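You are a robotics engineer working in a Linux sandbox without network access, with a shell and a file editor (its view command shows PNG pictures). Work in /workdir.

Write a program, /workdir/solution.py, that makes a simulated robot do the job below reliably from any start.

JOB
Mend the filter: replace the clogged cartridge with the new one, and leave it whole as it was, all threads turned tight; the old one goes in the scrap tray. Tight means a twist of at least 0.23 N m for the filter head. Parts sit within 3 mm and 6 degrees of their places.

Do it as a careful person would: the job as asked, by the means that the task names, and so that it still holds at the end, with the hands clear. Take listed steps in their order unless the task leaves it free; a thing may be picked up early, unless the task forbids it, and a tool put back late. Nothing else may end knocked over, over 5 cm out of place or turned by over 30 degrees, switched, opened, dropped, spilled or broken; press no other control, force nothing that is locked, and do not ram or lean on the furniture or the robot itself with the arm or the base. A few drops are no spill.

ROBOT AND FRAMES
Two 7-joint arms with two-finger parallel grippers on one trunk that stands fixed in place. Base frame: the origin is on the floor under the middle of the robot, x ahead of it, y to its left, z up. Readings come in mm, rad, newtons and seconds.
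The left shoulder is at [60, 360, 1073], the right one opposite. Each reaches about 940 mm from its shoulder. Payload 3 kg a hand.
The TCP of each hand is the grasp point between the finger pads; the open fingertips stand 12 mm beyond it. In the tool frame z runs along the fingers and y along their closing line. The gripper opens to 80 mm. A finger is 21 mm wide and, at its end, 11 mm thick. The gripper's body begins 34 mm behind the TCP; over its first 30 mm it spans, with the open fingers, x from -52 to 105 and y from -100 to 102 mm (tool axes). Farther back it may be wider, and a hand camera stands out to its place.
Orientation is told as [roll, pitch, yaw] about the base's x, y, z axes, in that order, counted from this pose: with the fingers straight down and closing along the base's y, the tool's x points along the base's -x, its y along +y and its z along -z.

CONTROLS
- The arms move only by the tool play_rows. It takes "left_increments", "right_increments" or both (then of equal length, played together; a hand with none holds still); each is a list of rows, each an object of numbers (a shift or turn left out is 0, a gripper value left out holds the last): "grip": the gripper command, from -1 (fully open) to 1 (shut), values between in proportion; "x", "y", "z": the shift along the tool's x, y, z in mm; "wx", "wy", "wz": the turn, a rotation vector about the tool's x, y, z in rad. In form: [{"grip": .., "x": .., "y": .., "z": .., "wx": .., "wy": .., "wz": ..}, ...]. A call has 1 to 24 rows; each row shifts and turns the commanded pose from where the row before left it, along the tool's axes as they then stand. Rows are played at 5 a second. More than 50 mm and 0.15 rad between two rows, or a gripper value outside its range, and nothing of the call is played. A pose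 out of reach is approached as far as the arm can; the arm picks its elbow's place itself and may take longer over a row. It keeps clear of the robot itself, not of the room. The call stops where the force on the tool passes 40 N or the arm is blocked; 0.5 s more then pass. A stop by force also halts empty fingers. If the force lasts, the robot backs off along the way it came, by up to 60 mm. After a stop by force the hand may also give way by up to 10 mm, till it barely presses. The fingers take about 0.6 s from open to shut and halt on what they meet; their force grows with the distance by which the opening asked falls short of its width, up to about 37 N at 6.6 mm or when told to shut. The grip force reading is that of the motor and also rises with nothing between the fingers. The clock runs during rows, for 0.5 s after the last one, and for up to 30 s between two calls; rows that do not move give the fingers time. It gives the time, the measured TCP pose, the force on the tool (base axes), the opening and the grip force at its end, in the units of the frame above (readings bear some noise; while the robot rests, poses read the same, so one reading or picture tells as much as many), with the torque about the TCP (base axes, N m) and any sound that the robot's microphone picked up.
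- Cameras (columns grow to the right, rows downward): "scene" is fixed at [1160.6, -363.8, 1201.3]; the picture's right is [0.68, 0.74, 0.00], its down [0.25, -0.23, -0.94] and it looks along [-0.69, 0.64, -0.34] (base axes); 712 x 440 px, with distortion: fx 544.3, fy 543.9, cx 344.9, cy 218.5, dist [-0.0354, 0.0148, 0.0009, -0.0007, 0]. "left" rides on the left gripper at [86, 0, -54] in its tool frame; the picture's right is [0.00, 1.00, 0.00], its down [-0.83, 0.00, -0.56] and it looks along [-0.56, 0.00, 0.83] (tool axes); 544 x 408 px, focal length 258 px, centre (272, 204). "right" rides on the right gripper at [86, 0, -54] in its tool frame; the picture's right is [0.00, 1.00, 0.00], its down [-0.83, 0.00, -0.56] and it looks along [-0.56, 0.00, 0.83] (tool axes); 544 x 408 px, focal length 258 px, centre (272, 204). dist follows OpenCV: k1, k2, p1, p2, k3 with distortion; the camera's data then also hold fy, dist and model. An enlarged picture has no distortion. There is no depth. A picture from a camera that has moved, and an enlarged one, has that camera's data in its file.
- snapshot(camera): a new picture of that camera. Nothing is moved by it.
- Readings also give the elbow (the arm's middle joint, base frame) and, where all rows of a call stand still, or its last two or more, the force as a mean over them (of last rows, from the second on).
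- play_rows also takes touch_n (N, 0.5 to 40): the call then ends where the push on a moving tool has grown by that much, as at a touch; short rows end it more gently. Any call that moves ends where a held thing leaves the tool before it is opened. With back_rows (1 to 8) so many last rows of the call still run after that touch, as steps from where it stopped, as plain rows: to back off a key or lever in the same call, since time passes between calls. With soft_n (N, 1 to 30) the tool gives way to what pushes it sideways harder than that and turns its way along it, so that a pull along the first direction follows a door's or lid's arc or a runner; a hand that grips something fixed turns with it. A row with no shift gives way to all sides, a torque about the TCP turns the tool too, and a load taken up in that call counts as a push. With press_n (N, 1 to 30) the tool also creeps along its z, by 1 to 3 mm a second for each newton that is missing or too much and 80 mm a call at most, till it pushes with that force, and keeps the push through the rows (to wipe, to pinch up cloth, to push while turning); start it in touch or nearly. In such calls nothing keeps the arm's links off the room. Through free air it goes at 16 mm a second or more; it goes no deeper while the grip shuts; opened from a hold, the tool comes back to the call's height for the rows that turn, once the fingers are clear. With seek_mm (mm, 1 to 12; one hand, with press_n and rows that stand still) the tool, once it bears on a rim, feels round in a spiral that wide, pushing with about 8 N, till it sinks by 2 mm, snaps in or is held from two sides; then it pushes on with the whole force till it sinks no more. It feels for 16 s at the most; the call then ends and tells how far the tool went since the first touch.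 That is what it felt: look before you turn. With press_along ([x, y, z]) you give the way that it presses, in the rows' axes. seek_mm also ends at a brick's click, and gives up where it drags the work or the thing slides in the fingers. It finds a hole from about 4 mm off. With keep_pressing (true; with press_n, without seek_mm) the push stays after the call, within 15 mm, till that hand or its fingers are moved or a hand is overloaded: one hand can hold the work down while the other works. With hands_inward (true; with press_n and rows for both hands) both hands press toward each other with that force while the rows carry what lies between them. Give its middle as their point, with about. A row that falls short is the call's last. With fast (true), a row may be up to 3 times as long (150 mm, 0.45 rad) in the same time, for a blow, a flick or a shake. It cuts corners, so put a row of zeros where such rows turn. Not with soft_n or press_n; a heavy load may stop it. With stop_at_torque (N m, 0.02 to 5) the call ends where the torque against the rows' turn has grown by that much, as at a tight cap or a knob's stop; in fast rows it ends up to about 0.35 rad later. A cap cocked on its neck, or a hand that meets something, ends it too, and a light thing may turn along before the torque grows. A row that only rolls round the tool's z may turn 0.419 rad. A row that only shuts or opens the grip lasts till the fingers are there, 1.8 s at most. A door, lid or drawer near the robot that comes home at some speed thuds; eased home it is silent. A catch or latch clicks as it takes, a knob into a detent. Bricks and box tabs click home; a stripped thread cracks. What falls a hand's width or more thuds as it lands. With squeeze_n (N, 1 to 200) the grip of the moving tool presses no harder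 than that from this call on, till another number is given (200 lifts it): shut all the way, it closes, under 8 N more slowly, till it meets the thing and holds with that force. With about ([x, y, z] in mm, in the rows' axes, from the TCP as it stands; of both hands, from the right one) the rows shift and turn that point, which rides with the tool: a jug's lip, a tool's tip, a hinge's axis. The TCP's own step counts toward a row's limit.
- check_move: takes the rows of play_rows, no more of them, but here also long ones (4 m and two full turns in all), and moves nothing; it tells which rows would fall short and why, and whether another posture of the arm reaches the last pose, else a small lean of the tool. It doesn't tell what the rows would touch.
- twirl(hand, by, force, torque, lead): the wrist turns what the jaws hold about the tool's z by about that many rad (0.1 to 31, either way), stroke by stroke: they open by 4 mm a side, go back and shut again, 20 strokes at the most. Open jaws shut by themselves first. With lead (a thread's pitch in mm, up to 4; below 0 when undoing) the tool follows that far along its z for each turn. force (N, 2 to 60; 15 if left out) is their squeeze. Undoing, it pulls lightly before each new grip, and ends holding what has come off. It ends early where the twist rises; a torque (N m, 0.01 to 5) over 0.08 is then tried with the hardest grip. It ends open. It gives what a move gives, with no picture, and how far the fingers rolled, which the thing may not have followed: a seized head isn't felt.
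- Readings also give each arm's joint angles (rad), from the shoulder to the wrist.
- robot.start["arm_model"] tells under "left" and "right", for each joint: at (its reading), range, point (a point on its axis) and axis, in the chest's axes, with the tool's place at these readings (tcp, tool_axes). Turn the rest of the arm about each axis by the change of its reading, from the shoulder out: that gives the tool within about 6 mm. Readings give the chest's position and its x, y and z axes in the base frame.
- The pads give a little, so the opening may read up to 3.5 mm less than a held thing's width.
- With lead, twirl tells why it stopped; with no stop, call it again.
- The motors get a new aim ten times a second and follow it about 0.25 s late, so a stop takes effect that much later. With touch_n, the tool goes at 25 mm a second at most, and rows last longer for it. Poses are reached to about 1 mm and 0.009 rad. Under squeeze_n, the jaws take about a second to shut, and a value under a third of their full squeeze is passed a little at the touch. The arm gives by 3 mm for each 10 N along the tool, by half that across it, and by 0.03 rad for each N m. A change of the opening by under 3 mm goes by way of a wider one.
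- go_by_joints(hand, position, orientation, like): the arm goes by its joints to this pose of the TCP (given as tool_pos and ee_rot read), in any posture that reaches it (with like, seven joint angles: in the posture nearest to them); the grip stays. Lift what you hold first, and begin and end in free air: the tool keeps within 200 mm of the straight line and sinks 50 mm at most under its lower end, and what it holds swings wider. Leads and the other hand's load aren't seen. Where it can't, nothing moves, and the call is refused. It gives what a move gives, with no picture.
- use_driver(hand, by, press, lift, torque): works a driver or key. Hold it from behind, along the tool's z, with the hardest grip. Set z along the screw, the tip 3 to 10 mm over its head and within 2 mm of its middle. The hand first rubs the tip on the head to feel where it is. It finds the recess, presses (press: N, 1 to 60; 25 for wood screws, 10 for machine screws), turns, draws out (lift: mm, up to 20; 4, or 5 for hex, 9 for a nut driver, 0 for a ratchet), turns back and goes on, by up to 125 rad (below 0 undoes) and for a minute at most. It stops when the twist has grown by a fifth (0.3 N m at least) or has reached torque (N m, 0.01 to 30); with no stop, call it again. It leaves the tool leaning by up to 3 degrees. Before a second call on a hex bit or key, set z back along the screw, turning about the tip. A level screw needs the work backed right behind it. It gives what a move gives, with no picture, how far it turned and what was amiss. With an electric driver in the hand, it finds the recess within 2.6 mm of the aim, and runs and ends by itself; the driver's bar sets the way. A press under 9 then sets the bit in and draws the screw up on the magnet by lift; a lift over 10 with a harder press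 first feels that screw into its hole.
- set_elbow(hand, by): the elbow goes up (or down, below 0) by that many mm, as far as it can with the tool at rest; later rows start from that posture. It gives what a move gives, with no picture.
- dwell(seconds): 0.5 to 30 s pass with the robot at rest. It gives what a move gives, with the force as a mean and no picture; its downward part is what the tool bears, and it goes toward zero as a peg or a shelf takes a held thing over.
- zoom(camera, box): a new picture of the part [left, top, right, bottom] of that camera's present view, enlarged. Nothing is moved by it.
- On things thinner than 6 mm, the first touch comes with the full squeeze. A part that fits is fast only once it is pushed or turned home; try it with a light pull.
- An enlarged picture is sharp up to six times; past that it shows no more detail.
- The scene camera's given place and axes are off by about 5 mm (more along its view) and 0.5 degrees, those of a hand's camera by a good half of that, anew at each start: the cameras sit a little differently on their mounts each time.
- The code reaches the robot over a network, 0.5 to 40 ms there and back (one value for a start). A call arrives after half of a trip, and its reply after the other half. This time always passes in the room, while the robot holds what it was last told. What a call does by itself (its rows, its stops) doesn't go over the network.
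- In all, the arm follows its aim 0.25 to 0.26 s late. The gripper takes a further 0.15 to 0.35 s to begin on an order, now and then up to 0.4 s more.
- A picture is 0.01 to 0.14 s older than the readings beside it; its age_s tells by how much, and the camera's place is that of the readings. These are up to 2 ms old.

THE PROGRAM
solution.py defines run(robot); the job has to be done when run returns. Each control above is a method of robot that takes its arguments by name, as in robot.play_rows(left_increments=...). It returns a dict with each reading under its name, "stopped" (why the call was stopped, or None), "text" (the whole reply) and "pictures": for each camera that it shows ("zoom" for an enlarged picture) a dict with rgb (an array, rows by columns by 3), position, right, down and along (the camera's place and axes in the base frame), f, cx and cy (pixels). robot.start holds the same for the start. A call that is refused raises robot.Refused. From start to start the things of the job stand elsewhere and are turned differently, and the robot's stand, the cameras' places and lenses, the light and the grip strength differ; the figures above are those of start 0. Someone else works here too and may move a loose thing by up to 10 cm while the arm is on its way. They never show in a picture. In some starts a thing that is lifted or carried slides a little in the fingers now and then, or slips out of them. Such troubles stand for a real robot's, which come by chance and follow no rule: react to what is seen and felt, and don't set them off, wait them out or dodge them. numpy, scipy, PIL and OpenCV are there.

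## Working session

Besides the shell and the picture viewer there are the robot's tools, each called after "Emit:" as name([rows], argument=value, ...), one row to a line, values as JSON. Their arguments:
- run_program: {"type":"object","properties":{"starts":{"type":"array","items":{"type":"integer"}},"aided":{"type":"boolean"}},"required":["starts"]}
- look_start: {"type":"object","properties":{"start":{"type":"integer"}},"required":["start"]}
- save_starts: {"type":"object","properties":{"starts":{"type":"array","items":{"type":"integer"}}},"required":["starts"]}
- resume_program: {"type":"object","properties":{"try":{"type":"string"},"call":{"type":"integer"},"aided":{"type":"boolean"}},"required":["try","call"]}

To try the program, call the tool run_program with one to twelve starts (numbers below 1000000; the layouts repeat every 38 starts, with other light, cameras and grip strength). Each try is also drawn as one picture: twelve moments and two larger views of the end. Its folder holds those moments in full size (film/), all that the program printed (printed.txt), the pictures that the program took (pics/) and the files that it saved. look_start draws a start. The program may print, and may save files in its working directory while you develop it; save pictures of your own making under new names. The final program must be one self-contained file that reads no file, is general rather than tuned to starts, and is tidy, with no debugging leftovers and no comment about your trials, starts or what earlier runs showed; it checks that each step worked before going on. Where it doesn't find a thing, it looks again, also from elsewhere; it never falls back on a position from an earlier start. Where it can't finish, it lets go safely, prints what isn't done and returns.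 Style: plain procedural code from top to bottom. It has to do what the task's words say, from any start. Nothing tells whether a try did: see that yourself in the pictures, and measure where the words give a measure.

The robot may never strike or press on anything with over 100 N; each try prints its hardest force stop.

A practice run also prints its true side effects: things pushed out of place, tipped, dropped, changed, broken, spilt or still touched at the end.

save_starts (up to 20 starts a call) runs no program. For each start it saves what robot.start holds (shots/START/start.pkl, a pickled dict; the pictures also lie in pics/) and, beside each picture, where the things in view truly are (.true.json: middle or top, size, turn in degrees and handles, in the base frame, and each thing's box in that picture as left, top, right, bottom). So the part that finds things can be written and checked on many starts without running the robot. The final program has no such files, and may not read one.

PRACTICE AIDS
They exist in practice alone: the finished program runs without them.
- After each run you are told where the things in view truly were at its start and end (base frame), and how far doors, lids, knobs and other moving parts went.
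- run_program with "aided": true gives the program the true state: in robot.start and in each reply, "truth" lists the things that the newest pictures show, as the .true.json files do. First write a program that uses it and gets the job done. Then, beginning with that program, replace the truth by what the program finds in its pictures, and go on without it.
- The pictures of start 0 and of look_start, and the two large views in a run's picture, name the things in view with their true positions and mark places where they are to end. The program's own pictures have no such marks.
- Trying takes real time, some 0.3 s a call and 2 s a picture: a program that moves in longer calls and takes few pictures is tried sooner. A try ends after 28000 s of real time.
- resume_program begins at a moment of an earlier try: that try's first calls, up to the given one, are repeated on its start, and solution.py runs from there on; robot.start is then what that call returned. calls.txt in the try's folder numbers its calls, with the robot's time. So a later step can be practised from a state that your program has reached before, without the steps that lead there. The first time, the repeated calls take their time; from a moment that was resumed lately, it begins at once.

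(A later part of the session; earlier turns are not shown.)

View /workdir/v/a.png

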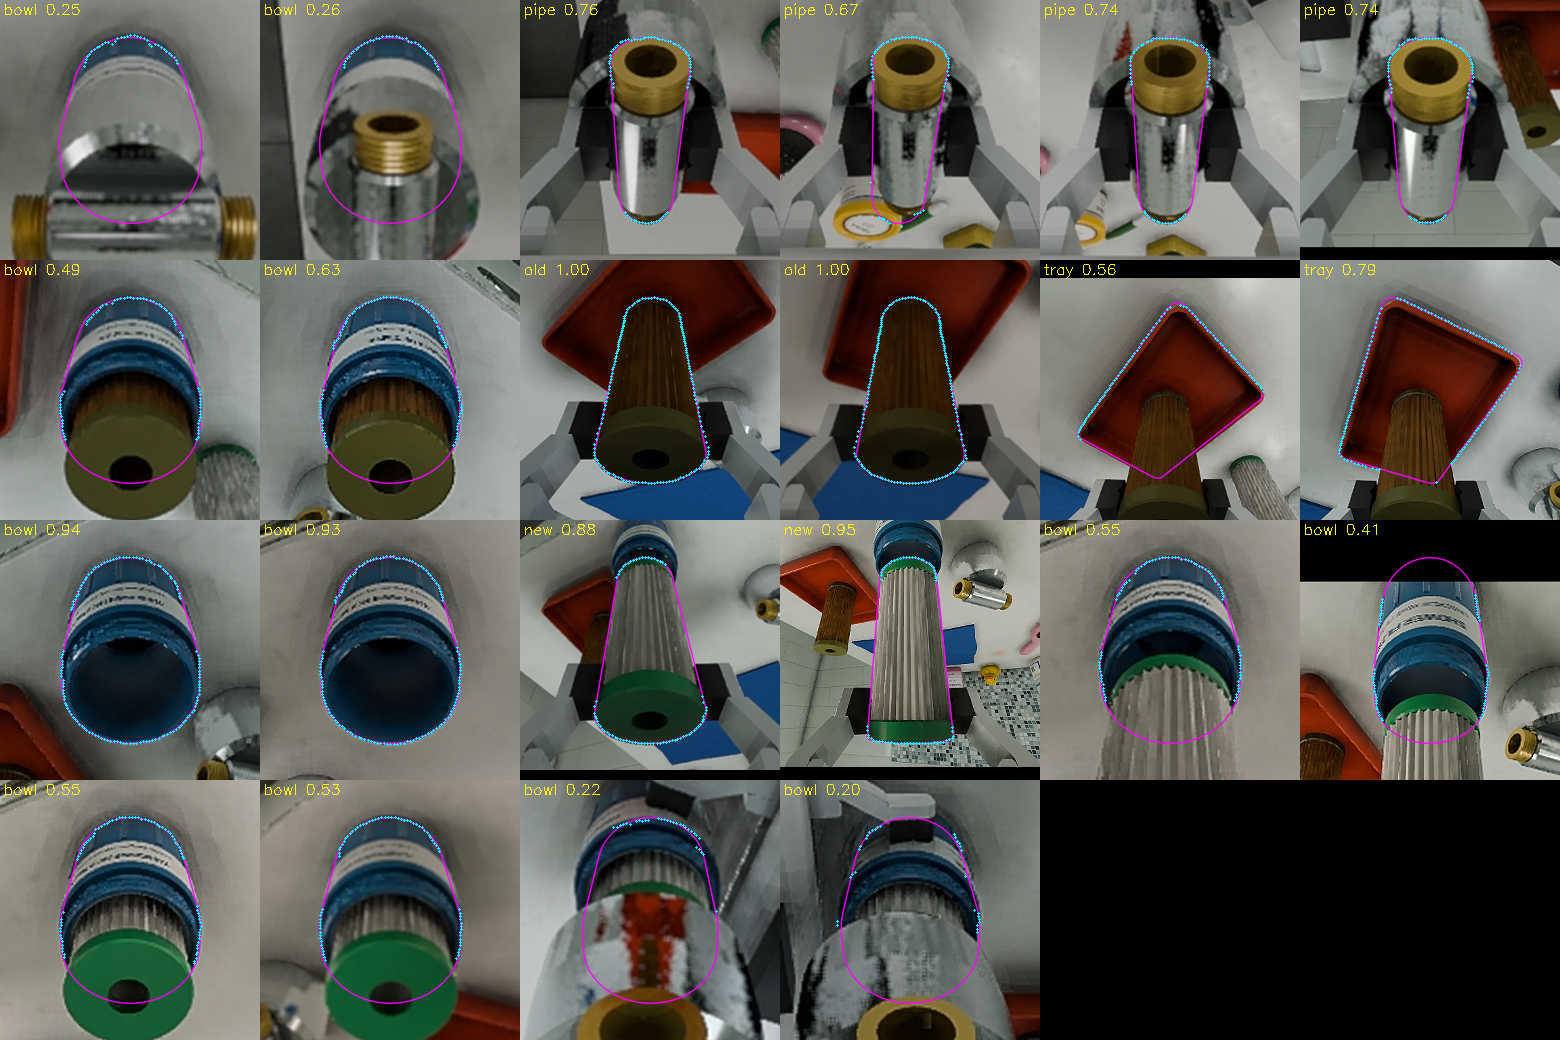

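```bash
cd /workdir && ls -la . src && cat src/head.py src/parts.py src/vis.py
```

```text
.:
total 140
drwxr-xr-x  8 agent agent  4096 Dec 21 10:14 .
drwxr-xr-x 22 root  root   4096 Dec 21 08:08 ..
-rw-r--r--  1 agent agent   830 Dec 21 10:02 ds.py
-rw-r--r--  1 agent agent   919 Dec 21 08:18 e1.py
-rw-r--r--  1 agent agent  1579 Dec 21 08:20 e2.py
-rw-r--r--  1 agent agent   666 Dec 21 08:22 e3.py
-rw-r--r--  1 agent agent  2265 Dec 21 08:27 e4.py
-rw-r--r--  1 agent agent  1163 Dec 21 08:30 e5.py
-rw-r--r--  1 agent agent  1815 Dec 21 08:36 e6.py
-rw-r--r--  1 agent agent  1841 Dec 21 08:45 e7.py
-rw-r--r--  1 agent agent  1108 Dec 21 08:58 e8.py
-rw-r--r--  1 agent agent  2236 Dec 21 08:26 kin.py
-rw-r--r--  1 agent agent  3420 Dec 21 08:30 lib.py
-rwxr-xr-x  1 agent agent    40 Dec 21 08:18 mk.sh
-rw-r--r--  1 agent agent   600 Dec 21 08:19 mont.py
-rw-r--r--  1 agent agent   862 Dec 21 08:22 ov.py
drwxr-xr-x  2 agent agent  4096 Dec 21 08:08 pics
drwxr-xr-x 27 agent agent  4096 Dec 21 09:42 runs
-rw-r--r--  1 agent agent   592 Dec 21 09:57 sheet.py
drwxr-xr-x 40 agent agent  4096 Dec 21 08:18 shots
-rwxr-xr-x  1 agent agent   229 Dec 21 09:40 show.sh
-rw-r--r--  1 agent agent 17463 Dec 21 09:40 solution.py
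drwxr-xr-x  2 agent agent  4096 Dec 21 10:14 src
drwxr-xr-x  3 agent agent  4096 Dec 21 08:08 start0
-rw-r--r--  1 agent agent  1104 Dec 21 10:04 t_cal.py
-rw-r--r--  1 agent agent  1066 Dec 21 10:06 t_coarse.py
-rw-r--r--  1 agent agent  2922 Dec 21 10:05 t_dim.py
-rw-r--r--  1 agent agent  1746 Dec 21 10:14 t_held.py
-rw-r--r--  1 agent agent  1148 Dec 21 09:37 tr.py
drwxr-xr-x  2 agent agent  4096 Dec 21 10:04 v
-rw-r--r--  1 agent agent   925 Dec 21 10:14 vl.py

src:
total 48
drwxr-xr-x 2 agent agent  4096 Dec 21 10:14 .
drwxr-xr-x 8 agent agent  4096 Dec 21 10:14 ..
-rw-r--r-- 1 agent agent 13098 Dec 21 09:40 a_main.py
-rw-r--r-- 1 agent agent  3653 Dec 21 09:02 a_motion.py
-rw-r--r-- 1 agent agent   712 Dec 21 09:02 edges.py
-rw-r--r-- 1 agent agent  1916 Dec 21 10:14 head.py
-rw-r--r-- 1 agent agent  2993 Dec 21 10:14 parts.py
-rw-r--r-- 1 agent agent  6645 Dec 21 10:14 vis.py
"""Replace the clogged cartridge of a shower filter.

The filter is carried to the counter's edge, where one hand can hold the bowl from the front while
the other turns the head from above. Lengths are in mm and angles in rad, in the base frame.
"""
import cv2
import numpy as np
from scipy.ndimage import map_coordinates, maximum_filter1d
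from scipy.optimize import least_squares
from scipy.spatial.transform import Rotation


class Trouble(Exception):
    """A step did not go as it should."""


# ---------------------------------------------------------------- geometry

UP = np.array([0.0, 0.0, 1.0])
FINGERS_DOWN = np.diag([-1.0, 1.0, -1.0])


def wrap(angle, period=2 * np.pi):
    return (angle + period / 2) % period - period / 2


def turn(vector):
    return Rotation.from_rotvec(vector).as_matrix()


def at(place, z):
    return np.array([place[0], place[1], z], float)


def level(angle):
    return np.array([np.cos(angle), np.sin(angle), 0.0])


def azimuth(vector):
    return np.arctan2(vector[1], vector[0])


def apart(a, b):
    return np.linalg.norm((a - b)[..., :2], axis=-1)


def tilt(R):
    return np.arccos(np.clip(R[2, 2], -1, 1))


def upright(yaw):
    return turn(yaw * UP)


def lying(yaw):
    return upright(yaw) @ turn([0, np.pi / 2, 0])


def attitude(yaw, lean=0.0):
    """The tool pointing down, leaning toward yaw, with its camera on the side away from yaw."""
    return upright(yaw) @ turn([0, -lean, 0]) @ FINGERS_DOWN


def heading(R):
    return np.arctan2(-R[0, 1], R[1, 1])


def rings(steps, count=40):
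    """Points round the z axis for each (z, radius)."""
    return np.array([radius * level(a) + z * UP for z, radius in steps for a in np.arange(count) * 2 * np.pi / count])


def block(x, y, z, step):
    axes = [np.linspace(low, high, int(np.ceil((high - low) / step)) + 1) for low, high in (x, y, z)]
    return np.stack(np.meshgrid(*axes), -1).reshape(-1, 3)


# ---------------------------------------------------------------- the parts

# A part's pose is its middle and its axes: z up when it stands, x along the pipe or the tray.
# The middle of the head, and of the whole filter, is that of the cross pipe.
STANDS = {"filter": 121, "head": 56, "bowl": 39, "old": 50, "new": 50, "tray": 12.5}
BOWL_FLOOR = 5
TRAY_FLOOR = 4
THREAD_PITCH = 3
THREAD_DEPTH = 8
TIGHT = 0.42

CARTRIDGE = rings([(z, 21) for z in range(-50, 51, 20)] + [(50, 8)], 16)
BOWL = rings([(z, 28) for z in range(-39, 40, 26)], 20)
HEAD = np.vstack([rings([(-56, 29), (-34, 29), (-12, 29)], 20),
                  rings([(z, 12) for z in range(-34, 35, 17)], 8) @ lying(0).T])
TRAY = block((-70, 70), (-50, 50), (12.5, 12.5), 10)
TRAY[(abs(TRAY[:, 0]) < 65) & (abs(TRAY[:, 1]) < 45), 2] = TRAY_FLOOR - 12.5
SOLIDS = {"filter": np.vstack([HEAD, BOWL - 82 * UP]), "head": HEAD, "bowl": BOWL,
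          "old": CARTRIDGE, "new": CARTRIDGE, "tray": TRAY}

# How the parts look: a hue, a convex shape with a stretch (axis, from, to) that lacks the hue,
# and the middles of the patches of that hue with their radius.
GREEN, OLIVE = (125, 165), (47, 66)
LOOKS = {
    "pipe": dict(hue=(36, 51), shape=rings([(-34, 10.5), (34, 10.5)]) @ lying(0).T, bare=(0, -25, 25),
                 patches=[(-29, 0, 0), (29, 0, 0)], radius=9),
    "bowl": dict(hue=(190, 210), shape=rings([(-39, 25), (-35, 27.5), (25, 27.7), (39, 25.7)]), bare=(2, -8, 22),
                 patches=[(0, 0, -25), (0, 0, 30)], radius=27),
    "new": dict(hue=GREEN, shape=rings([(-50, 21), (50, 21)]), bare=(2, -44, 44),
                patches=[(0, 0, -47), (0, 0, 47)], radius=18),
    "old": dict(hue=(21, 66), shape=rings([(-50, 20.8), (50, 20.8)]), bare=(2, 0, 0),
                patches=[(0, 0, -30), (0, 0, 0), (0, 0, 30)], radius=24),
    "new cap": dict(hue=GREEN, shape=rings([(43, 21), (50, 21)]), bare=(2, 0, 0), patches=[(0, 0, 47)], radius=20),
    "old cap": dict(hue=OLIVE, shape=rings([(44, 20.8), (50, 20.8)]), bare=(2, 0, 0), patches=[(0, 0, 47)], radius=20),
    "tray": dict(hue=(-5, 20), bare=(2, 0, 0), patches=[(-22, 0, 0), (22, 0, 0)], radius=42,
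                 shape=np.vstack([rings([(-12, 6), (12.5, 8)]) + [x, y, 0] for x in (-62, 62) for y in (-42, 42)])),
}

# The ways a part may rest: its look, its heights over the counter, its attitudes and how far
# the height and the tilt may differ from these.
HALF_TURN = np.arange(12) * np.pi / 12
ANY_YAW = [upright(yaw) for yaw in HALF_TURN]
ON_ITS_SIDE = [lying(yaw) for yaw in HALF_TURN]
RESTS = {
    "filter": [("pipe", [121], ANY_YAW, 0.5, 0.005)],
    "head": [("pipe", [130, 58], ANY_YAW, 3, 0.03), ("pipe", [29, 12], ANY_YAW, 5, 0.3)],
    "bowl": [("bowl", [39], [upright(0)], 0.3, 0.002)],
    "old": [("old cap", [53], [upright(0)], 2, 0.01), ("old", [23], ON_ITS_SIDE, 5, 0.15)],
    "new": [("new cap", [52], [upright(0)], 2, 0.01), ("new", [23], ON_ITS_SIDE, 5, 0.15)],
    "tray": [("tray", [12.5], ANY_YAW, 0.5, 0.002)],
}


# ---------------------------------------------------------------- seeing

def prepare(picture, name):
    """A picture with its colours balanced against the pale counter."""
    rgb = cv2.GaussianBlur(picture["rgb"].astype(np.float32), (0, 0), 0.6)
    focal, centre = picture["f"], np.array([picture["cx"], picture["cy"]])
    if "dist" in picture:
        lens = np.array([[focal, 0, centre[0]], [0, focal, centre[1]], [0, 0, 1]])
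        rgb = cv2.undistort(rgb, lens, np.array(picture["dist"], float))
    darkest = rgb.min(2)
    pale = (darkest >= np.percentile(darkest, 60)) & (rgb.max(2) < 252)
    white = np.median(rgb[pale], 0) if pale.any() else np.float32(255)
    return dict(name=name, hsv=cv2.cvtColor(rgb / white, cv2.COLOR_RGB2HSV), focal=focal, centre=centre - 0.5,
                place=np.array(picture["position"], float),
                axes=np.column_stack([picture[k] for k in ("right", "down", "along")]))


def project(view, points, mount):
    """Pixels of the points, and pixels to the mm there. mount corrects the camera's place and axes."""
    local = ((points - view["place"]) @ view["axes"] - mount[:3]) @ turn(mount[3:])
    scale = view["focal"] / np.maximum(local[..., 2], 1)
    return view["centre"] + local[..., :2] * scale[..., None], scale


def in_frame(view, pixels):
    return ((pixels > 1) & (pixels < np.array(view["hsv"].shape[1::-1]) - 2)).all(-1)


def colour_mask(view, look):
    hue, saturation, value = cv2.split(view["hsv"])
    low, high = LOOKS[look]["hue"]
    mask = ((hue - low) % 360 < high - low) & (saturation > 0.33) & (value > 0.08)
    return mask.astype(np.float32)


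def patchiness(view, sums, points, radius, mount):
    """How much more of the colour lies at each point than around it."""
    pixels, scale = project(view, points, mount)
    limit = np.array(sums.shape[::-1]) - 1

    def box(half):
        half = np.maximum(half * scale, 1)[:, None]
        (x0, y0), (x1, y1) = (np.clip(np.rint(pixels + 0.5 + s * half), 0, limit).astype(int).T for s in (-1, 1))
        return sums[y1, x1] - sums[y0, x1] - sums[y1, x0] + sums[y0, x0], (x1 - x0) * (y1 - y0) + 1.0

    (core, core_area), (near, near_area), (far, far_area) = (box(k * radius) for k in (0.7, 1.1, 1.7))
    return np.maximum(core / core_area - (far - near) / (far_area - near_area + 1), 0) * in_frame(view, pixels)


def guesses(st, views, look, heights, attitudes, middle, span):
    """The likeliest few poses within span of middle, each with its score."""
    radius = LOOKS[look]["radius"]
    grid = block(*[(m - span, m + span) for m in middle[:2]], (0, 0), radius / 2.5)
    sums = [cv2.integral(colour_mask(view, look)) for view in views]
    found = []
    for z in heights:
        for R in attitudes:
            score = sum(np.sqrt(patchiness(view, s, grid + z * UP + R @ patch, radius, st["mount"][view["name"]]))
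                        for view, s in zip(views, sums) for patch in LOOKS[look]["patches"])
            for _ in range(3):
                best = score.argmax()
                found.append((score[best] / len(LOOKS[look]["patches"]), grid[best] + z * UP, R))
                score[apart(grid, grid[best]) < 3 * radius] = 0
    return sorted((guess for guess in found if guess[0] > 0.2), key=lambda guess: -guess[0])[:6]


def trace(view, mask, look, p, R, mount, reach):
    """Points of the shape's outline, each with the nearest edge of the colour across the outline."""
    shape = LOOKS[look]["shape"]
    pixels, _ = project(view, p + shape @ R.T, mount)
    first = cv2.convexHull(pixels.astype(np.float32), returnPoints=False)[:, 0]
    second = np.roll(first, -1)
    sides = pixels[second] - pixels[first]
    ends = np.cumsum(np.r_[0, np.linalg.norm(sides, axis=1)])
    index, share = np.divmod(np.interp((np.arange(160) + 0.5) * ends[-1] / 160, ends, np.arange(len(ends))), 1)
    index = index.astype(int)
    points = shape[first[index]] * (1 - share[:, None]) + shape[second[index]] * share[:, None]
    outward = sides[index][:, ::-1] * [1, -1] / np.diff(ends)[index, None]
    axis, low, high = LOOKS[look]["bare"]
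    coloured = (points[:, axis] <= low) | (points[:, axis] >= high)
    points, outward = points[coloured], outward[coloured]
    pixels, scale = project(view, p + points @ R.T, mount)
    offsets = np.linspace(-1, 1, 33) * np.maximum(reach * scale, 2.0)[:, None]
    probes = pixels[:, None] + offsets[..., None] * outward[:, None]
    inside = map_coordinates(mask, [probes[..., 1], probes[..., 0]], order=1, mode="nearest") - 0.5
    falls = (inside[:, :-1] > 0) & (inside[:, 1:] <= 0)
    rows, nearest = np.arange(len(points)), np.where(falls, abs(offsets[:, :-1]), np.inf).argmin(1)
    seen = falls[rows, nearest] & in_frame(view, pixels)
    before, after = inside[rows, nearest], inside[rows, nearest + 1]
    part = (before / np.maximum(before - after, 1e-6))[:, None]
    edges = probes[rows, nearest] * (1 - part) + probes[rows, nearest + 1] * part
    return points[seen], outward[seen], edges[seen], seen.mean() if len(seen) else 0.0


def fit(st, views, look, p, R, slack, calibrate=False):
    """Lay the shape's outline on the pictures. slack says how far the pose may be off (mm and rad).

    Returns the pose and the share of the outline that was found. With calibrate, the views are all
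    from one camera, whose mount is corrected along with the pose.
    """
    masks = [cv2.GaussianBlur(colour_mask(view, look), (0, 0), 0.8) for view in views]
    slack = np.r_[slack, [2.5, 2.5, 5, 0.006, 0.006, 0.006] if calibrate else []]
    x = np.zeros(len(slack))

    def unpack(x):
        change = x * slack
        mounts = [change[6:] if calibrate else st["mount"][view["name"]] for view in views]
        return p + change[:3], turn(change[3:6]) @ R, mounts

    def misfit(x, traces, reach):
        q, Q, mounts = unpack(x)
        terms = [x]
        for view, mount, (points, outward, edges, _) in zip(views, mounts, traces):
            pixels, scale = project(view, q + points @ Q.T, mount)
            error = ((pixels - edges) * outward).sum(1) / np.maximum(scale, 1)
            terms.append(np.arctan(error * 3 / reach) * reach / 3)
        return np.concatenate(terms)

    for reach in np.geomspace(6 + LOOKS[look]["radius"] / 2, 1.2, 7):
        q, Q, mounts = unpack(x)
        traces = [trace(view, mask, look, q, Q, mount, reach) for view, mask, mount in zip(views, masks, mounts)]
        x = least_squares(misfit, x, args=(traces, reach), max_nfev=6).x
    q, Q, mounts = unpack(x)
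    if calibrate:
        st["mount"][views[0]["name"]] = mounts[0]
    return q, Q, np.mean([t[3] for t in traces])
```

```bash
cd /workdir && cat src/a_motion.py src/a_main.py src/edges.py
```

```text
import numpy as np, cv2, json
from scipy.spatial.transform import Rotation

UP = np.array([0.0, 0.0, 1.0])
FINGERS_DOWN = np.diag([-1.0, 1.0, -1.0])
SIDE = {"left": 1, "right": -1}
OTHER = {"left": "right", "right": "left"}

class Trouble(Exception): pass

def wrap(a): return (a + np.pi) % (2 * np.pi) - np.pi
def turn(v): return Rotation.from_rotvec(v).as_matrix()
def attitude(yaw, lean=0.0): return turn(yaw * UP) @ turn([0, -lean, 0]) @ FINGERS_DOWN
def heading(R): return np.arctan2(-R[0, 1], R[1, 1])
def at(xy, z): return np.array([xy[0], xy[1], z], float)
def shoulder(st, hand): return np.array(st["robot"].start["arm_model"][hand]["point"][0]) + st["robot"].start["chest position"]
def bearing(st, hand, p):
    d = p[:2] - shoulder(st, hand)[:2]
    return np.arctan2(d[1], d[0])
def mid_yaw(st, hand, p): return bearing(st, hand, p) - 0.78 * SIDE[hand]
def unwound(st, hand, p, yaw):
    mid = mid_yaw(st, hand, p)
    return mid + wrap(yaw - mid)
def stretch(st, hand, p, R):
    d = p - 207 * R[:, 2] - shoulder(st, hand)
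    along = d @ R[:, 2]
    return np.hypot(along, np.linalg.norm(d - along * R[:, 2]) - 88)

def act(st, name, **kw):
    reply = getattr(st["robot"], name)(**kw)
    st["now"] = reply
    if reply['stopped'] or 'sound' in reply['text'] or 'heard' in reply['text']: print('   !!', reply['clock'], reply['stopped'], [l for l in reply['text'].split('\n') if 'sound' in l or 'heard' in l])
    new=set(reply)-st.setdefault('keys',set()); st['keys']|=new
    if new and len(new)<6: print('   new keys',{k:reply[k] for k in new})
    return reply
def play(st, hand, rows, **kw): return act(st, "play_rows", **{hand + "_increments": rows}, **kw)
def pose(st, hand):
    now = st["now"]
    return np.array(now[hand + "_tool_pos"], float), Rotation.from_euler("xyz", now[hand + "_ee_rot"]).as_matrix() @ FINGERS_DOWN

def line_rows(st, hand, p1, R1, step):
    p0, R0 = pose(st, hand)
    swing = unwound(st, hand, p1, heading(R1)) - unwound(st, hand, p0, heading(R0))
    rest = Rotation.from_matrix(R0.T @ turn(-swing * UP) @ R1).as_rotvec()
    n = int(max(np.linalg.norm(p1 - p0) / step, (abs(swing) + np.linalg.norm(rest)) / 0.145)) + 1
    path = [turn(swing * i / n * UP) @ R0 @ turn(rest * i / n) for i in range(n + 1)]
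    return [dict(zip(("x", "y", "z", "wx", "wy", "wz"),
                     map(float, [*(a.T @ (p1 - p0) / n), *Rotation.from_matrix(a.T @ b).as_rotvec()])))
            for a, b in zip(path, path[1:])]

def move(st, hand, p, R=None, step=40, **kw):
    rows = line_rows(st, hand, p, pose(st, hand)[1] if R is None else R, step) + [{}] * 2
    for i in range(0, len(rows), 24):
        stopped = play(st, hand, rows[i:i + 24], **kw)["stopped"]
        if stopped: return stopped
    e=np.linalg.norm(pose(st,hand)[0]-p)
    if e>4: print('   far off',hand,np.round(p),np.round(pose(st,hand)[0]), st['now'][hand+'_joint angles'])

def exact(st, hand, p, R, step=40):
    s=move(st, hand, p, R, step)
    for _ in range(3):
        if s or np.linalg.norm(pose(st, hand)[0] - p) < 0.7: break
        s=move(st, hand, p, R)
    return s

def jaws(st, hand, width):
    return play(st, hand, [{"grip": float(np.clip(1 - width / 40, -1, 1))}])

def travel(st, hand, p, R, level=975):
    p0, R0 = pose(st, hand)
    z = max(level, min(p0[2], p[2]))
    if p0[2] < z - 3: move(st, hand, at(p0, z), R0)
    move(st, hand, at(p, max(z,p[2])), R)
    if p[2]<z-1: move(st, hand, p, R)

def park(st, hand):
    p0,R0=pose(st,hand)
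    if p0[2]<1000: move(st,hand,at(p0,1000),R0) if stretch(st,hand,at(p0,1000),R0)<710 else None
    move(st, hand, np.array([400., 360. * SIDE[hand], 1120]), attitude(0))
def sh(st,h):
    r=st['now']
    return f"t={r['clock']} {h[0]} p={r[h+'_tool_pos']} rot={r[h+'_ee_rot']} F={r.get(h+'_mean force',r[h+'_force'])} M={r[h+'_moment']} w={r[h+'_opening']} q7={r[h+'_joint angles'][6]}"
NAMES={'filter bowl':'bowl','filter head':'head','clogged cartridge':'old','new cartridge':'new','scrap tray':'tray'}
def absorb(st,r):
    for t in r['truth']:
        if t['name'] in NAMES:
            k=NAMES[t['name']]; p=np.array(t['centre'],float)
            st['T'][k]=dict(p=p,yaw=np.radians(t['yaw']),tilt=t['tilt'])
def project(pic,P):
    d=np.atleast_2d(P)-pic['position']
    return np.stack([pic['cx']+pic['f']*(d@pic['right'])/(d@pic['along']),pic['cy']+pic['f']*(d@pic['down'])/(d@pic['along'])],1)
def look(st,hand,tag,P=None,half=60):
    r=st['robot'].snapshot(camera=hand); absorb(st,r); pic=r['pictures'][hand]
    p,R=pose(st,hand)
    rec=dict(tag=tag,hand=hand,p=p,R=R,truth=r['truth'],full=pic,opening=st['now'][hand+'_opening'])
    if P is not None:
        u=project(pic,P)[0]; h=half*pic['f']/((P-pic['position'])@pic['along'])
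        box=[int(max(0,u[0]-h*4/3)),int(max(0,u[1]-h)),int(min(544,u[0]+h*4/3)),int(min(408,u[1]+h))]
        z=st['robot'].zoom(camera=hand,box=box); rec['zoom']=z['pictures']['zoom']; rec['box']=box
    st['log'].append(rec)
    print(tag,' | '.join(f"{NAMES[t['name']]} {t['centre']} y{t['yaw']} t{t['tilt']}" for t in r['truth'] if t['name'] in NAMES and NAMES[t['name']]!='tray'),'tcp',p)
def cylinders(st,skip):
    out=[]
    for k,t in st['T'].items():
        if k in skip: continue
        if k=='tray':
            for a in (-50,-25,0,25,50):
                for b in (-30,0,30): out.append([*(t['p']+turn(t['yaw']*UP)@[a,b,0])[:2],24,805])
        else: out.append([*t['p'][:2],{'bowl':29,'head':36}.get(k,21),t['p'][2]+{'bowl':39,'head':34}.get(k,50)])
    return np.array(out)
def hand_points(w):
    out=[]
    for (x0,x1,y0,y1,z0,z1) in [(-10,10,w/2,w/2+11,-7,12),(-10,10,w/2,w/2+26,-34,-12),(-20,20,0,102,-60,-34),(-32,32,0,102,-100,-60),(-52,-30,0,16,-80,-46),(73,110,0,13,-80,-46),(30,80,0,5,-95,-66),(-50,50,0,95,-250,-105)]:
        g=np.stack(np.meshgrid(*[np.linspace(a,b,int((b-a)/20)+2) for a,b in [(x0,x1),(y0,y1),(z0,z1)]]),-1).reshape(-1,3)
        out+=[g,g*[1,-1,1]]
    return np.vstack(out)
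def room(cyl,pts):
    return np.maximum(np.linalg.norm(pts[:,None,:2]-cyl[:,:2],axis=2)-cyl[:,2],pts[:,None,2]-cyl[:,3]).min()
def best_yaw(st,hand,p,lean,w,skip,yaws=None):
    cyl=cylinders(st,skip); H=hand_points(w); az=bearing(st,hand,p)
    yaws=az+np.arange(-12,12)*np.pi/12 if yaws is None else yaws
    if lean: yaws=az+np.array([0,-.15,.15,-.3,.3])
    yaws=[y for y in yaws if abs(wrap(y-mid_yaw(st,hand,p)))<2.5]
    return max(yaws,key=lambda y:min(room(cyl,p+H@attitude(y,lean).T),30)-2*abs(wrap(y-az)))
def lean_for(st,hand,p):
    for lean in np.arange(0,0.9,0.1):
        if max(stretch(st,hand,p+[0,0,dz],attitude(bearing(st,hand,p),lean)) for dz in (0,60))<710: return lean
def nearest(st,*ps): return min(SIDE,key=lambda h:max(np.linalg.norm((p-shoulder(st,h))[:2]) for p in ps))
def use(st,hand):
    if st.get('out') not in (None,hand): park(st,st['out'])
    st['out']=hand
def carry(st,hand,to,R,below,radius,skip,tag):
    p0,R0=pose(st,hand); cyl=cylinders(st,skip)
    pts=p0[:2]+np.linspace(0,1,40)[:,None]*(to-p0)[:2]
    d=(np.linalg.norm(pts[:,None]-cyl[:,:2],axis=2)-cyl[:,2]).min(0)
    z=max([780+below+20]+list(cyl[d<radius+15,3]+below+12)+list(cyl[d<125,3]-15))
    z=max(z,to[2])
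    if z>p0[2]+1: move(st,hand,at(p0,z),R0,step=15)
    else: z=p0[2]
    look(st,hand,tag+' lifted')
    if st['now'][hand+'_opening']<10: raise Trouble('lost '+tag)
    move(st,hand,at(to,z),R,step=20)
    exact(st,hand,to,R,step=15)
    look(st,hand,tag+' arrived',pose(st,hand)[0]+[0,0,-30 if radius<25 else 0],55)
    if st['now'][hand+'_opening']<10: raise Trouble('lost '+tag)
def set_down(st,hand,depth=25):
    p,R=pose(st,hand)
    move(st,hand,p-depth*UP,R,step=3,touch_n=4); print('down',sh(st,hand))
def take_pipe(st,hand,view=True):
    for i in range(3):
        t=st['T']['head']; p=t['p']+22*UP
        yaw=best_yaw(st,hand,p,0,44,('head','bowl') if p[2]>880 else ('head',),t['yaw']+np.array([0,np.pi]))
        R=attitude(yaw)
        if view and i==0 and st['views']:
            for dy in (1.57,-1.0):
                y2=yaw+dy*np.sign(wrap(mid_yaw(st,hand,p)-yaw)+1e-3)
                travel(st,hand,p+70*UP,attitude(y2)); look(st,hand,'pipe view',p,50)
        travel(st,hand,p+65*UP,R,level=min(975,pose(st,hand)[0][2]) if i else 975); look(st,hand,'pipe view',p,50)
        if np.linalg.norm(st['T']['head']['p']-t['p'])<3: break
        print('MOVED head',t['p'],st['T']['head']['p'])
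    jaws(st,hand,40)
    if move(st,hand,p+8*UP,R,step=5,touch_n=6): raise Trouble('touch')
    exact(st,hand,p+8*UP,R)
    move(st,hand,p-6*UP,R,step=2,touch_n=4); print('top',sh(st,hand))
    jaws(st,hand,0); print('pipe',sh(st,hand)); look(st,hand,'pipe held',p,55)
def let_go(st,hand,w,up=70):
    jaws(st,hand,w); p,R=pose(st,hand); move(st,hand,p+up*UP,R,step=20); jaws(st,hand,80)
def take_cart(st,hand,k,*also):
    for i in range(3):
        t=st['T'][k]; p=t['p']+40*UP
        lean=max(lean_for(st,hand,q) for q in (p,*also))
        R=attitude(best_yaw(st,hand,p,lean,62,(k,'bowl') if k=='old' else (k,)),lean)
        travel(st,hand,p+70*UP-30*R[:,2]*[1,1,0],R); look(st,hand,k+' view',t['p']+15*UP,60)
        if np.linalg.norm(st['T'][k]['p']-t['p'])<3: break
        print('MOVED',k,t['p'],st['T'][k]['p'])
    p=st['T'][k]['p']+40*UP
    jaws(st,hand,62); move(st,hand,p+30*UP,R); exact(st,hand,p,R,step=15); jaws(st,hand,0); print(k,'lean',lean,sh(st,hand))
    look(st,hand,k+' held',p-30*UP,55)
    return lean
HOLD=attitude(0,np.pi/2-0.14)
def hold(st,A,b):
    st['q']=st['now'][A+'_joint angles']
    act(st,'go_by_joints',hand=A,position=[410,80*SIDE[A],900],orientation=[0,-(np.pi/2-0.14),0],like=[1.5,0.2,-0.45,2.72,-2.03,1.23,-3.31])
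    move(st,A,at(b-[100,0,0],850),HOLD); exact(st,A,at(b-[60,0,0],824),HOLD); exact(st,A,at(b-[3,0,0],824),HOLD,step=10)
    jaws(st,A,0); print('hold',sh(st,A),st['now'][A+'_joint angles'],st['now'][A+'_elbow'])
def unhold(st,A):
    jaws(st,A,80); p,R=pose(st,A); move(st,A,p-[70,0,0],R,step=15); move(st,A,p+[-100,0,30],R); move(st,A,np.array([410,80.*SIDE[A],900]),HOLD)
    act(st,'go_by_joints',hand=A,position=[400,360*SIDE[A],1120],orientation=[0,0,0],like=[0,-.7,0,2.55,0,1.3,0])
def regrip(st,B,axis,yaw,z):
    jaws(st,B,40); p,R=pose(st,B); move(st,B,at(axis,z+32),R,step=16); move(st,B,at(axis,z+32),attitude(yaw)); exact(st,B,at(axis,z),attitude(yaw),step=12); jaws(st,B,0)
def job(st):
    T=st['T']; edge=st['edge']
    home=dict(T['head']); 
    C=nearest(st,home['p']); cyl=cylinders(st,('head','bowl'))
    best=None
    for B in SIDE:
        for y in np.arange(-250,251,10.):
            W=np.array([edge+50,y,0]); 
            if not -100<=y*-SIDE[B]<=200 or y<T['tray']['p'][1]-30: continue
            s=max(stretch(st,h,at(W,960),attitude(0)) for h in SIDE)
            gap=(np.linalg.norm(cyl[:,:2]-W[:2],axis=1)-cyl[:,2]-np.where(cyl[:,3]>810,65,40)).min()
            cost=-min(gap,30)*3+max(0,s-680)*3+0.1*abs(y-home['p'][1])+0.1*abs(y-20*SIDE[B])+(1e3 if gap<0 or s>712 else 0)+(0 if B==C else 5)
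            if best is None or cost<best[0]: best=cost,B,W,gap,s
    print('station',best); _,B,W,_,_=best; A=OTHER[B]
    for h in SIDE: park(st,h)
    use(st,C)
    travel(st,C,at(W+[40,0,0],1060),attitude(-1.57*SIDE[C])); look(st,C,'edge view')
    st['views']=True
    take_pipe(st,C); home=dict(T['head']); home['yaw']=heading(pose(st,C)[1]); st['views']=False
    carry(st,C,at(W,911),attitude(-1.57*SIDE[C]),121,30,('head','bowl'),'filter'); set_down(st,C); let_go(st,C,40); look(st,C,'pipe view',at(W,901),50)
    use(st,B); park(st,B)
    hold(st,A,T['bowl']['p'])
    take_pipe(st,B); p,R=pose(st,B); axis=at(p,0); axis[1]=pose(st,A)[0][1]; z=p[2]
    mid=mid_yaw(st,B,axis); end=mid+np.pi/2; yaw=unwound(st,B,p,heading(R)); y_first=yaw; total=0
    for k in range(10):
        y0=end-0.9-(end-0.9-yaw)%np.pi
        if abs(y0-yaw)>0.1: regrip(st,B,axis,y0,z)
        n=int((end-y0)/0.14)+1; d=(end-y0)/n; rs=[{'wz':-d,'z':-d*3/2/np.pi}]*n
        for i in range(0,n,24): play(st,B,rs[i:i+24])
        total+=end-y0; z+=(end-y0)*3/2/np.pi; yaw=end
        play(st,B,[{}]*3); print('stroke',round(np.degrees(total)),sh(st,B))
        z0=pose(st,B)[0][2]
        play(st,B,[{'z':-2}]*3+[{}]*3); print('pull',sh(st,B))
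        if st['now'][B+'_mean force'][2]>-3 and pose(st,B)[0][2]-z0>3.5: break
        play(st,B,[{'z':2}]*3+[{}])
    else: raise Trouble('stuck')
    look(st,B,'head off',pose(st,B)[0],55)
    cyl=cylinders(st,('head',)); H=hand_points(44); best=None
    for x in np.arange(edge+50,edge+220,10):
        for y in W[1]+SIDE[B]*np.arange(-60,260,10):
            p=np.array([x,y,836.]); s=stretch(st,B,p,attitude(0))
            if s>700 or y<T['tray']['p'][1]-70: continue
            gap=(np.linalg.norm(cyl[:,:2]-p[:2],axis=1)-cyl[:,2]-36).min()
            if gap<8: continue
            for yw in mid_yaw(st,B,p)+np.arange(-2,2.1,0.5):
                pts=p+H@attitude(yw).T
                g=room(np.vstack([cyl,[[W[0]-60,W[1]+a,40,890 if a==0 else 860] for a in (-70,-35,0,35,70)],[[W[0]-200,W[1],110,990]]]),pts)
                cost=np.linalg.norm(p[:2]-W[:2])*0.1-min(g,25)-min(gap,40)*0.5+abs(yw-end)+(1e3 if g<8 else 0)
                if best is None or cost<best[0]: best=cost,p,yw,g,gap
    print('rest',best)
    p,R=pose(st,B); move(st,B,at(p,960),R,step=10)
    carry(st,B,best[1]+10*UP,attitude(best[2]),56,36,('head',),'head'); set_down(st,B); let_go(st,B,40); look(st,B,'pipe view',best[1],50)
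    park(st,B); unhold(st,A); st['out']=None
    tray=T['tray']['p']; h=nearest(st,tray,W); use(st,h)
    lean=take_cart(st,h,'old',at(tray,880))
    p,R=pose(st,h); move(st,h,p+90*UP,R,step=10)
    carry(st,h,at(tray,884),attitude(best_yaw(st,h,at(tray,874),lean,62,('old','tray')),lean),90,21,('old',),'old'); set_down(st,h); let_go(st,h,62); look(st,h,'old view',at(tray,840),70)
    h=nearest(st,T['new']['p'],W); use(st,h)
    travel(st,h,at(T['bowl']['p'],930),attitude(bearing(st,h,W))); look(st,h,'bowl view',at(T['bowl']['p'],835),50)
    lean=take_cart(st,h,'new')
    b=T['bowl']['p']
    carry(st,h,at(b,960),attitude(best_yaw(st,h,at(b,875),lean,62,('new','bowl')),lean),90,21,('new',),'new'); set_down(st,h,95); let_go(st,h,62); look(st,h,'new view',at(b,850),60)
    park(st,h); st['out']=None
    hold(st,A,T['bowl']['p'])
    take_pipe(st,B); axis=at(T['bowl']['p'],0); axis[1]=pose(st,A)[0][1]
    start=unwound(st,B,axis,T['bowl']['yaw']+heading(pose(st,B)[1])-T['head']['yaw'])
    if abs(start-mid)>2.5: start=unwound(st,B,axis,start+np.pi); print('flipped')
    off=turn(st['phase']*UP)@[2.5,0,0]
    carry(st,B,at(axis+off,955),attitude(start),56,36,('head',),'head'); set_down(st,B,56); look(st,B,'head on')
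    r=play(st,B,[{}]*2,press_n=6,seek_mm=5); print('seek',sh(st,B),[l for l in r['text'].split('\n') if 'seek' in l or 'touch' in l or 'sank' in l or 'felt' in l]); look(st,B,'head on')
    if not st.get('shown'): print(r['text'])
    end=mid-np.pi/2; yaw=start; total=0
    p,R=pose(st,B); axis=at(p,0)
    for k in range(10):
        if yaw<end+0.2: yaw+=np.pi; regrip(st,B,axis,yaw,pose(st,B)[0][2])
        todo=min(yaw-end,np.radians(1035)-total)
        n=int(todo/0.14)+1; d=todo/n
        for i in range(0,n,22):
            r=play(st,B,[{'wz':d}]*min(22,n-i)+[{}]*2,press_n=4,stop_at_torque=0.25); print('   screw',sh(st,B),r[A+'_moment'])
            if r['stopped']: break
        p,R=pose(st,B); now=unwound(st,B,p,heading(R)); total+=yaw-now; yaw=now
        print('total',round(np.degrees(total)),p[2])
        if r['stopped'] or total>np.radians(1030): break
    if yaw<end+0.3: yaw+=np.pi; regrip(st,B,axis,yaw,pose(st,B)[0][2])
    for i in range(30):
        r=play(st,B,[{'wz':0.025}]*2+[{}]*3); p,R=pose(st,B); now=unwound(st,B,p,heading(R)); total+=yaw-now; yaw=now
        print('   tighten',np.degrees(total).round(1),r[B+'_moment'][2],r[A+'_moment'][2],p[2])
        if r[B+'_moment'][2]>0.55: break
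    let_go(st,B,40); look(st,B,'pipe view',at(W,901),50); park(st,B); unhold(st,A); st['out']=None
    use(st,C); take_pipe(st,C)
    yaw=heading(pose(st,C)[1])+wrap(st['bowl_yaw']-T['bowl']['yaw'])
    carry(st,C,at(home['p'],911),attitude(yaw),121,30,('head','bowl'),'filter'); set_down(st,C); let_go(st,C,40); look(st,C,'pipe view',at(home['p'],901),50); park(st,C)
def run(robot):
    import pickle,sys
    sys.stdout=open('out.txt','w',buffering=1)
    st=dict(robot=robot,now=robot.start,T={},log=[])
    absorb(st,robot.start); st['bowl_yaw']=st['T']['bowl']['yaw']
    key=tuple(st['T']['bowl']['p'][:2].astype(int)); st['edge']=EDGES[key]; st['phase']=key[0]*1.0
    print('edge',st['edge'],'phase',st['phase'])
    try: job(st)
    except Exception as e: print('FAILED',repr(e)); print('FAILED',repr(e),file=sys.stderr)
    finally: pickle.dump(st['log'],open('log.pkl','wb'))
EDGES={(656, 282): 583, (769, 91): 583, (600, -10): 683, (686, 142): 533, (726, 118): 483, (729, 134): 633, (598, 243): 683, (749, 219): 633, (608, 208): 533, (755, 152): 633, (725, 3): 633, (844, 235): 683, (609, 274): 533, (692, -81): 633, (715, 68): 583, (668, 30): 583, (641, 243): 533, (636, 136): 533, (740, 115): 583, (750, 257): 583, (789, 53): 533, (709, -8): 483, (712, 133): 633, (671, 260): 683, (703, 142): 483, (819, 208): 633, (771, 93): 583, (755, 102): 583, (785, 93): 583, (646, -1): 483, (761, 127): 633, (692, 124): 533, (687, 168): 583, (771, 205): 583, (755, -82): 683, (782, -37): 583, (751, 68): 683, (808, 77): 583}
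EDGES.update({(600,-10):483,(598,243):533,(671,260):583,(751,68):533})
```

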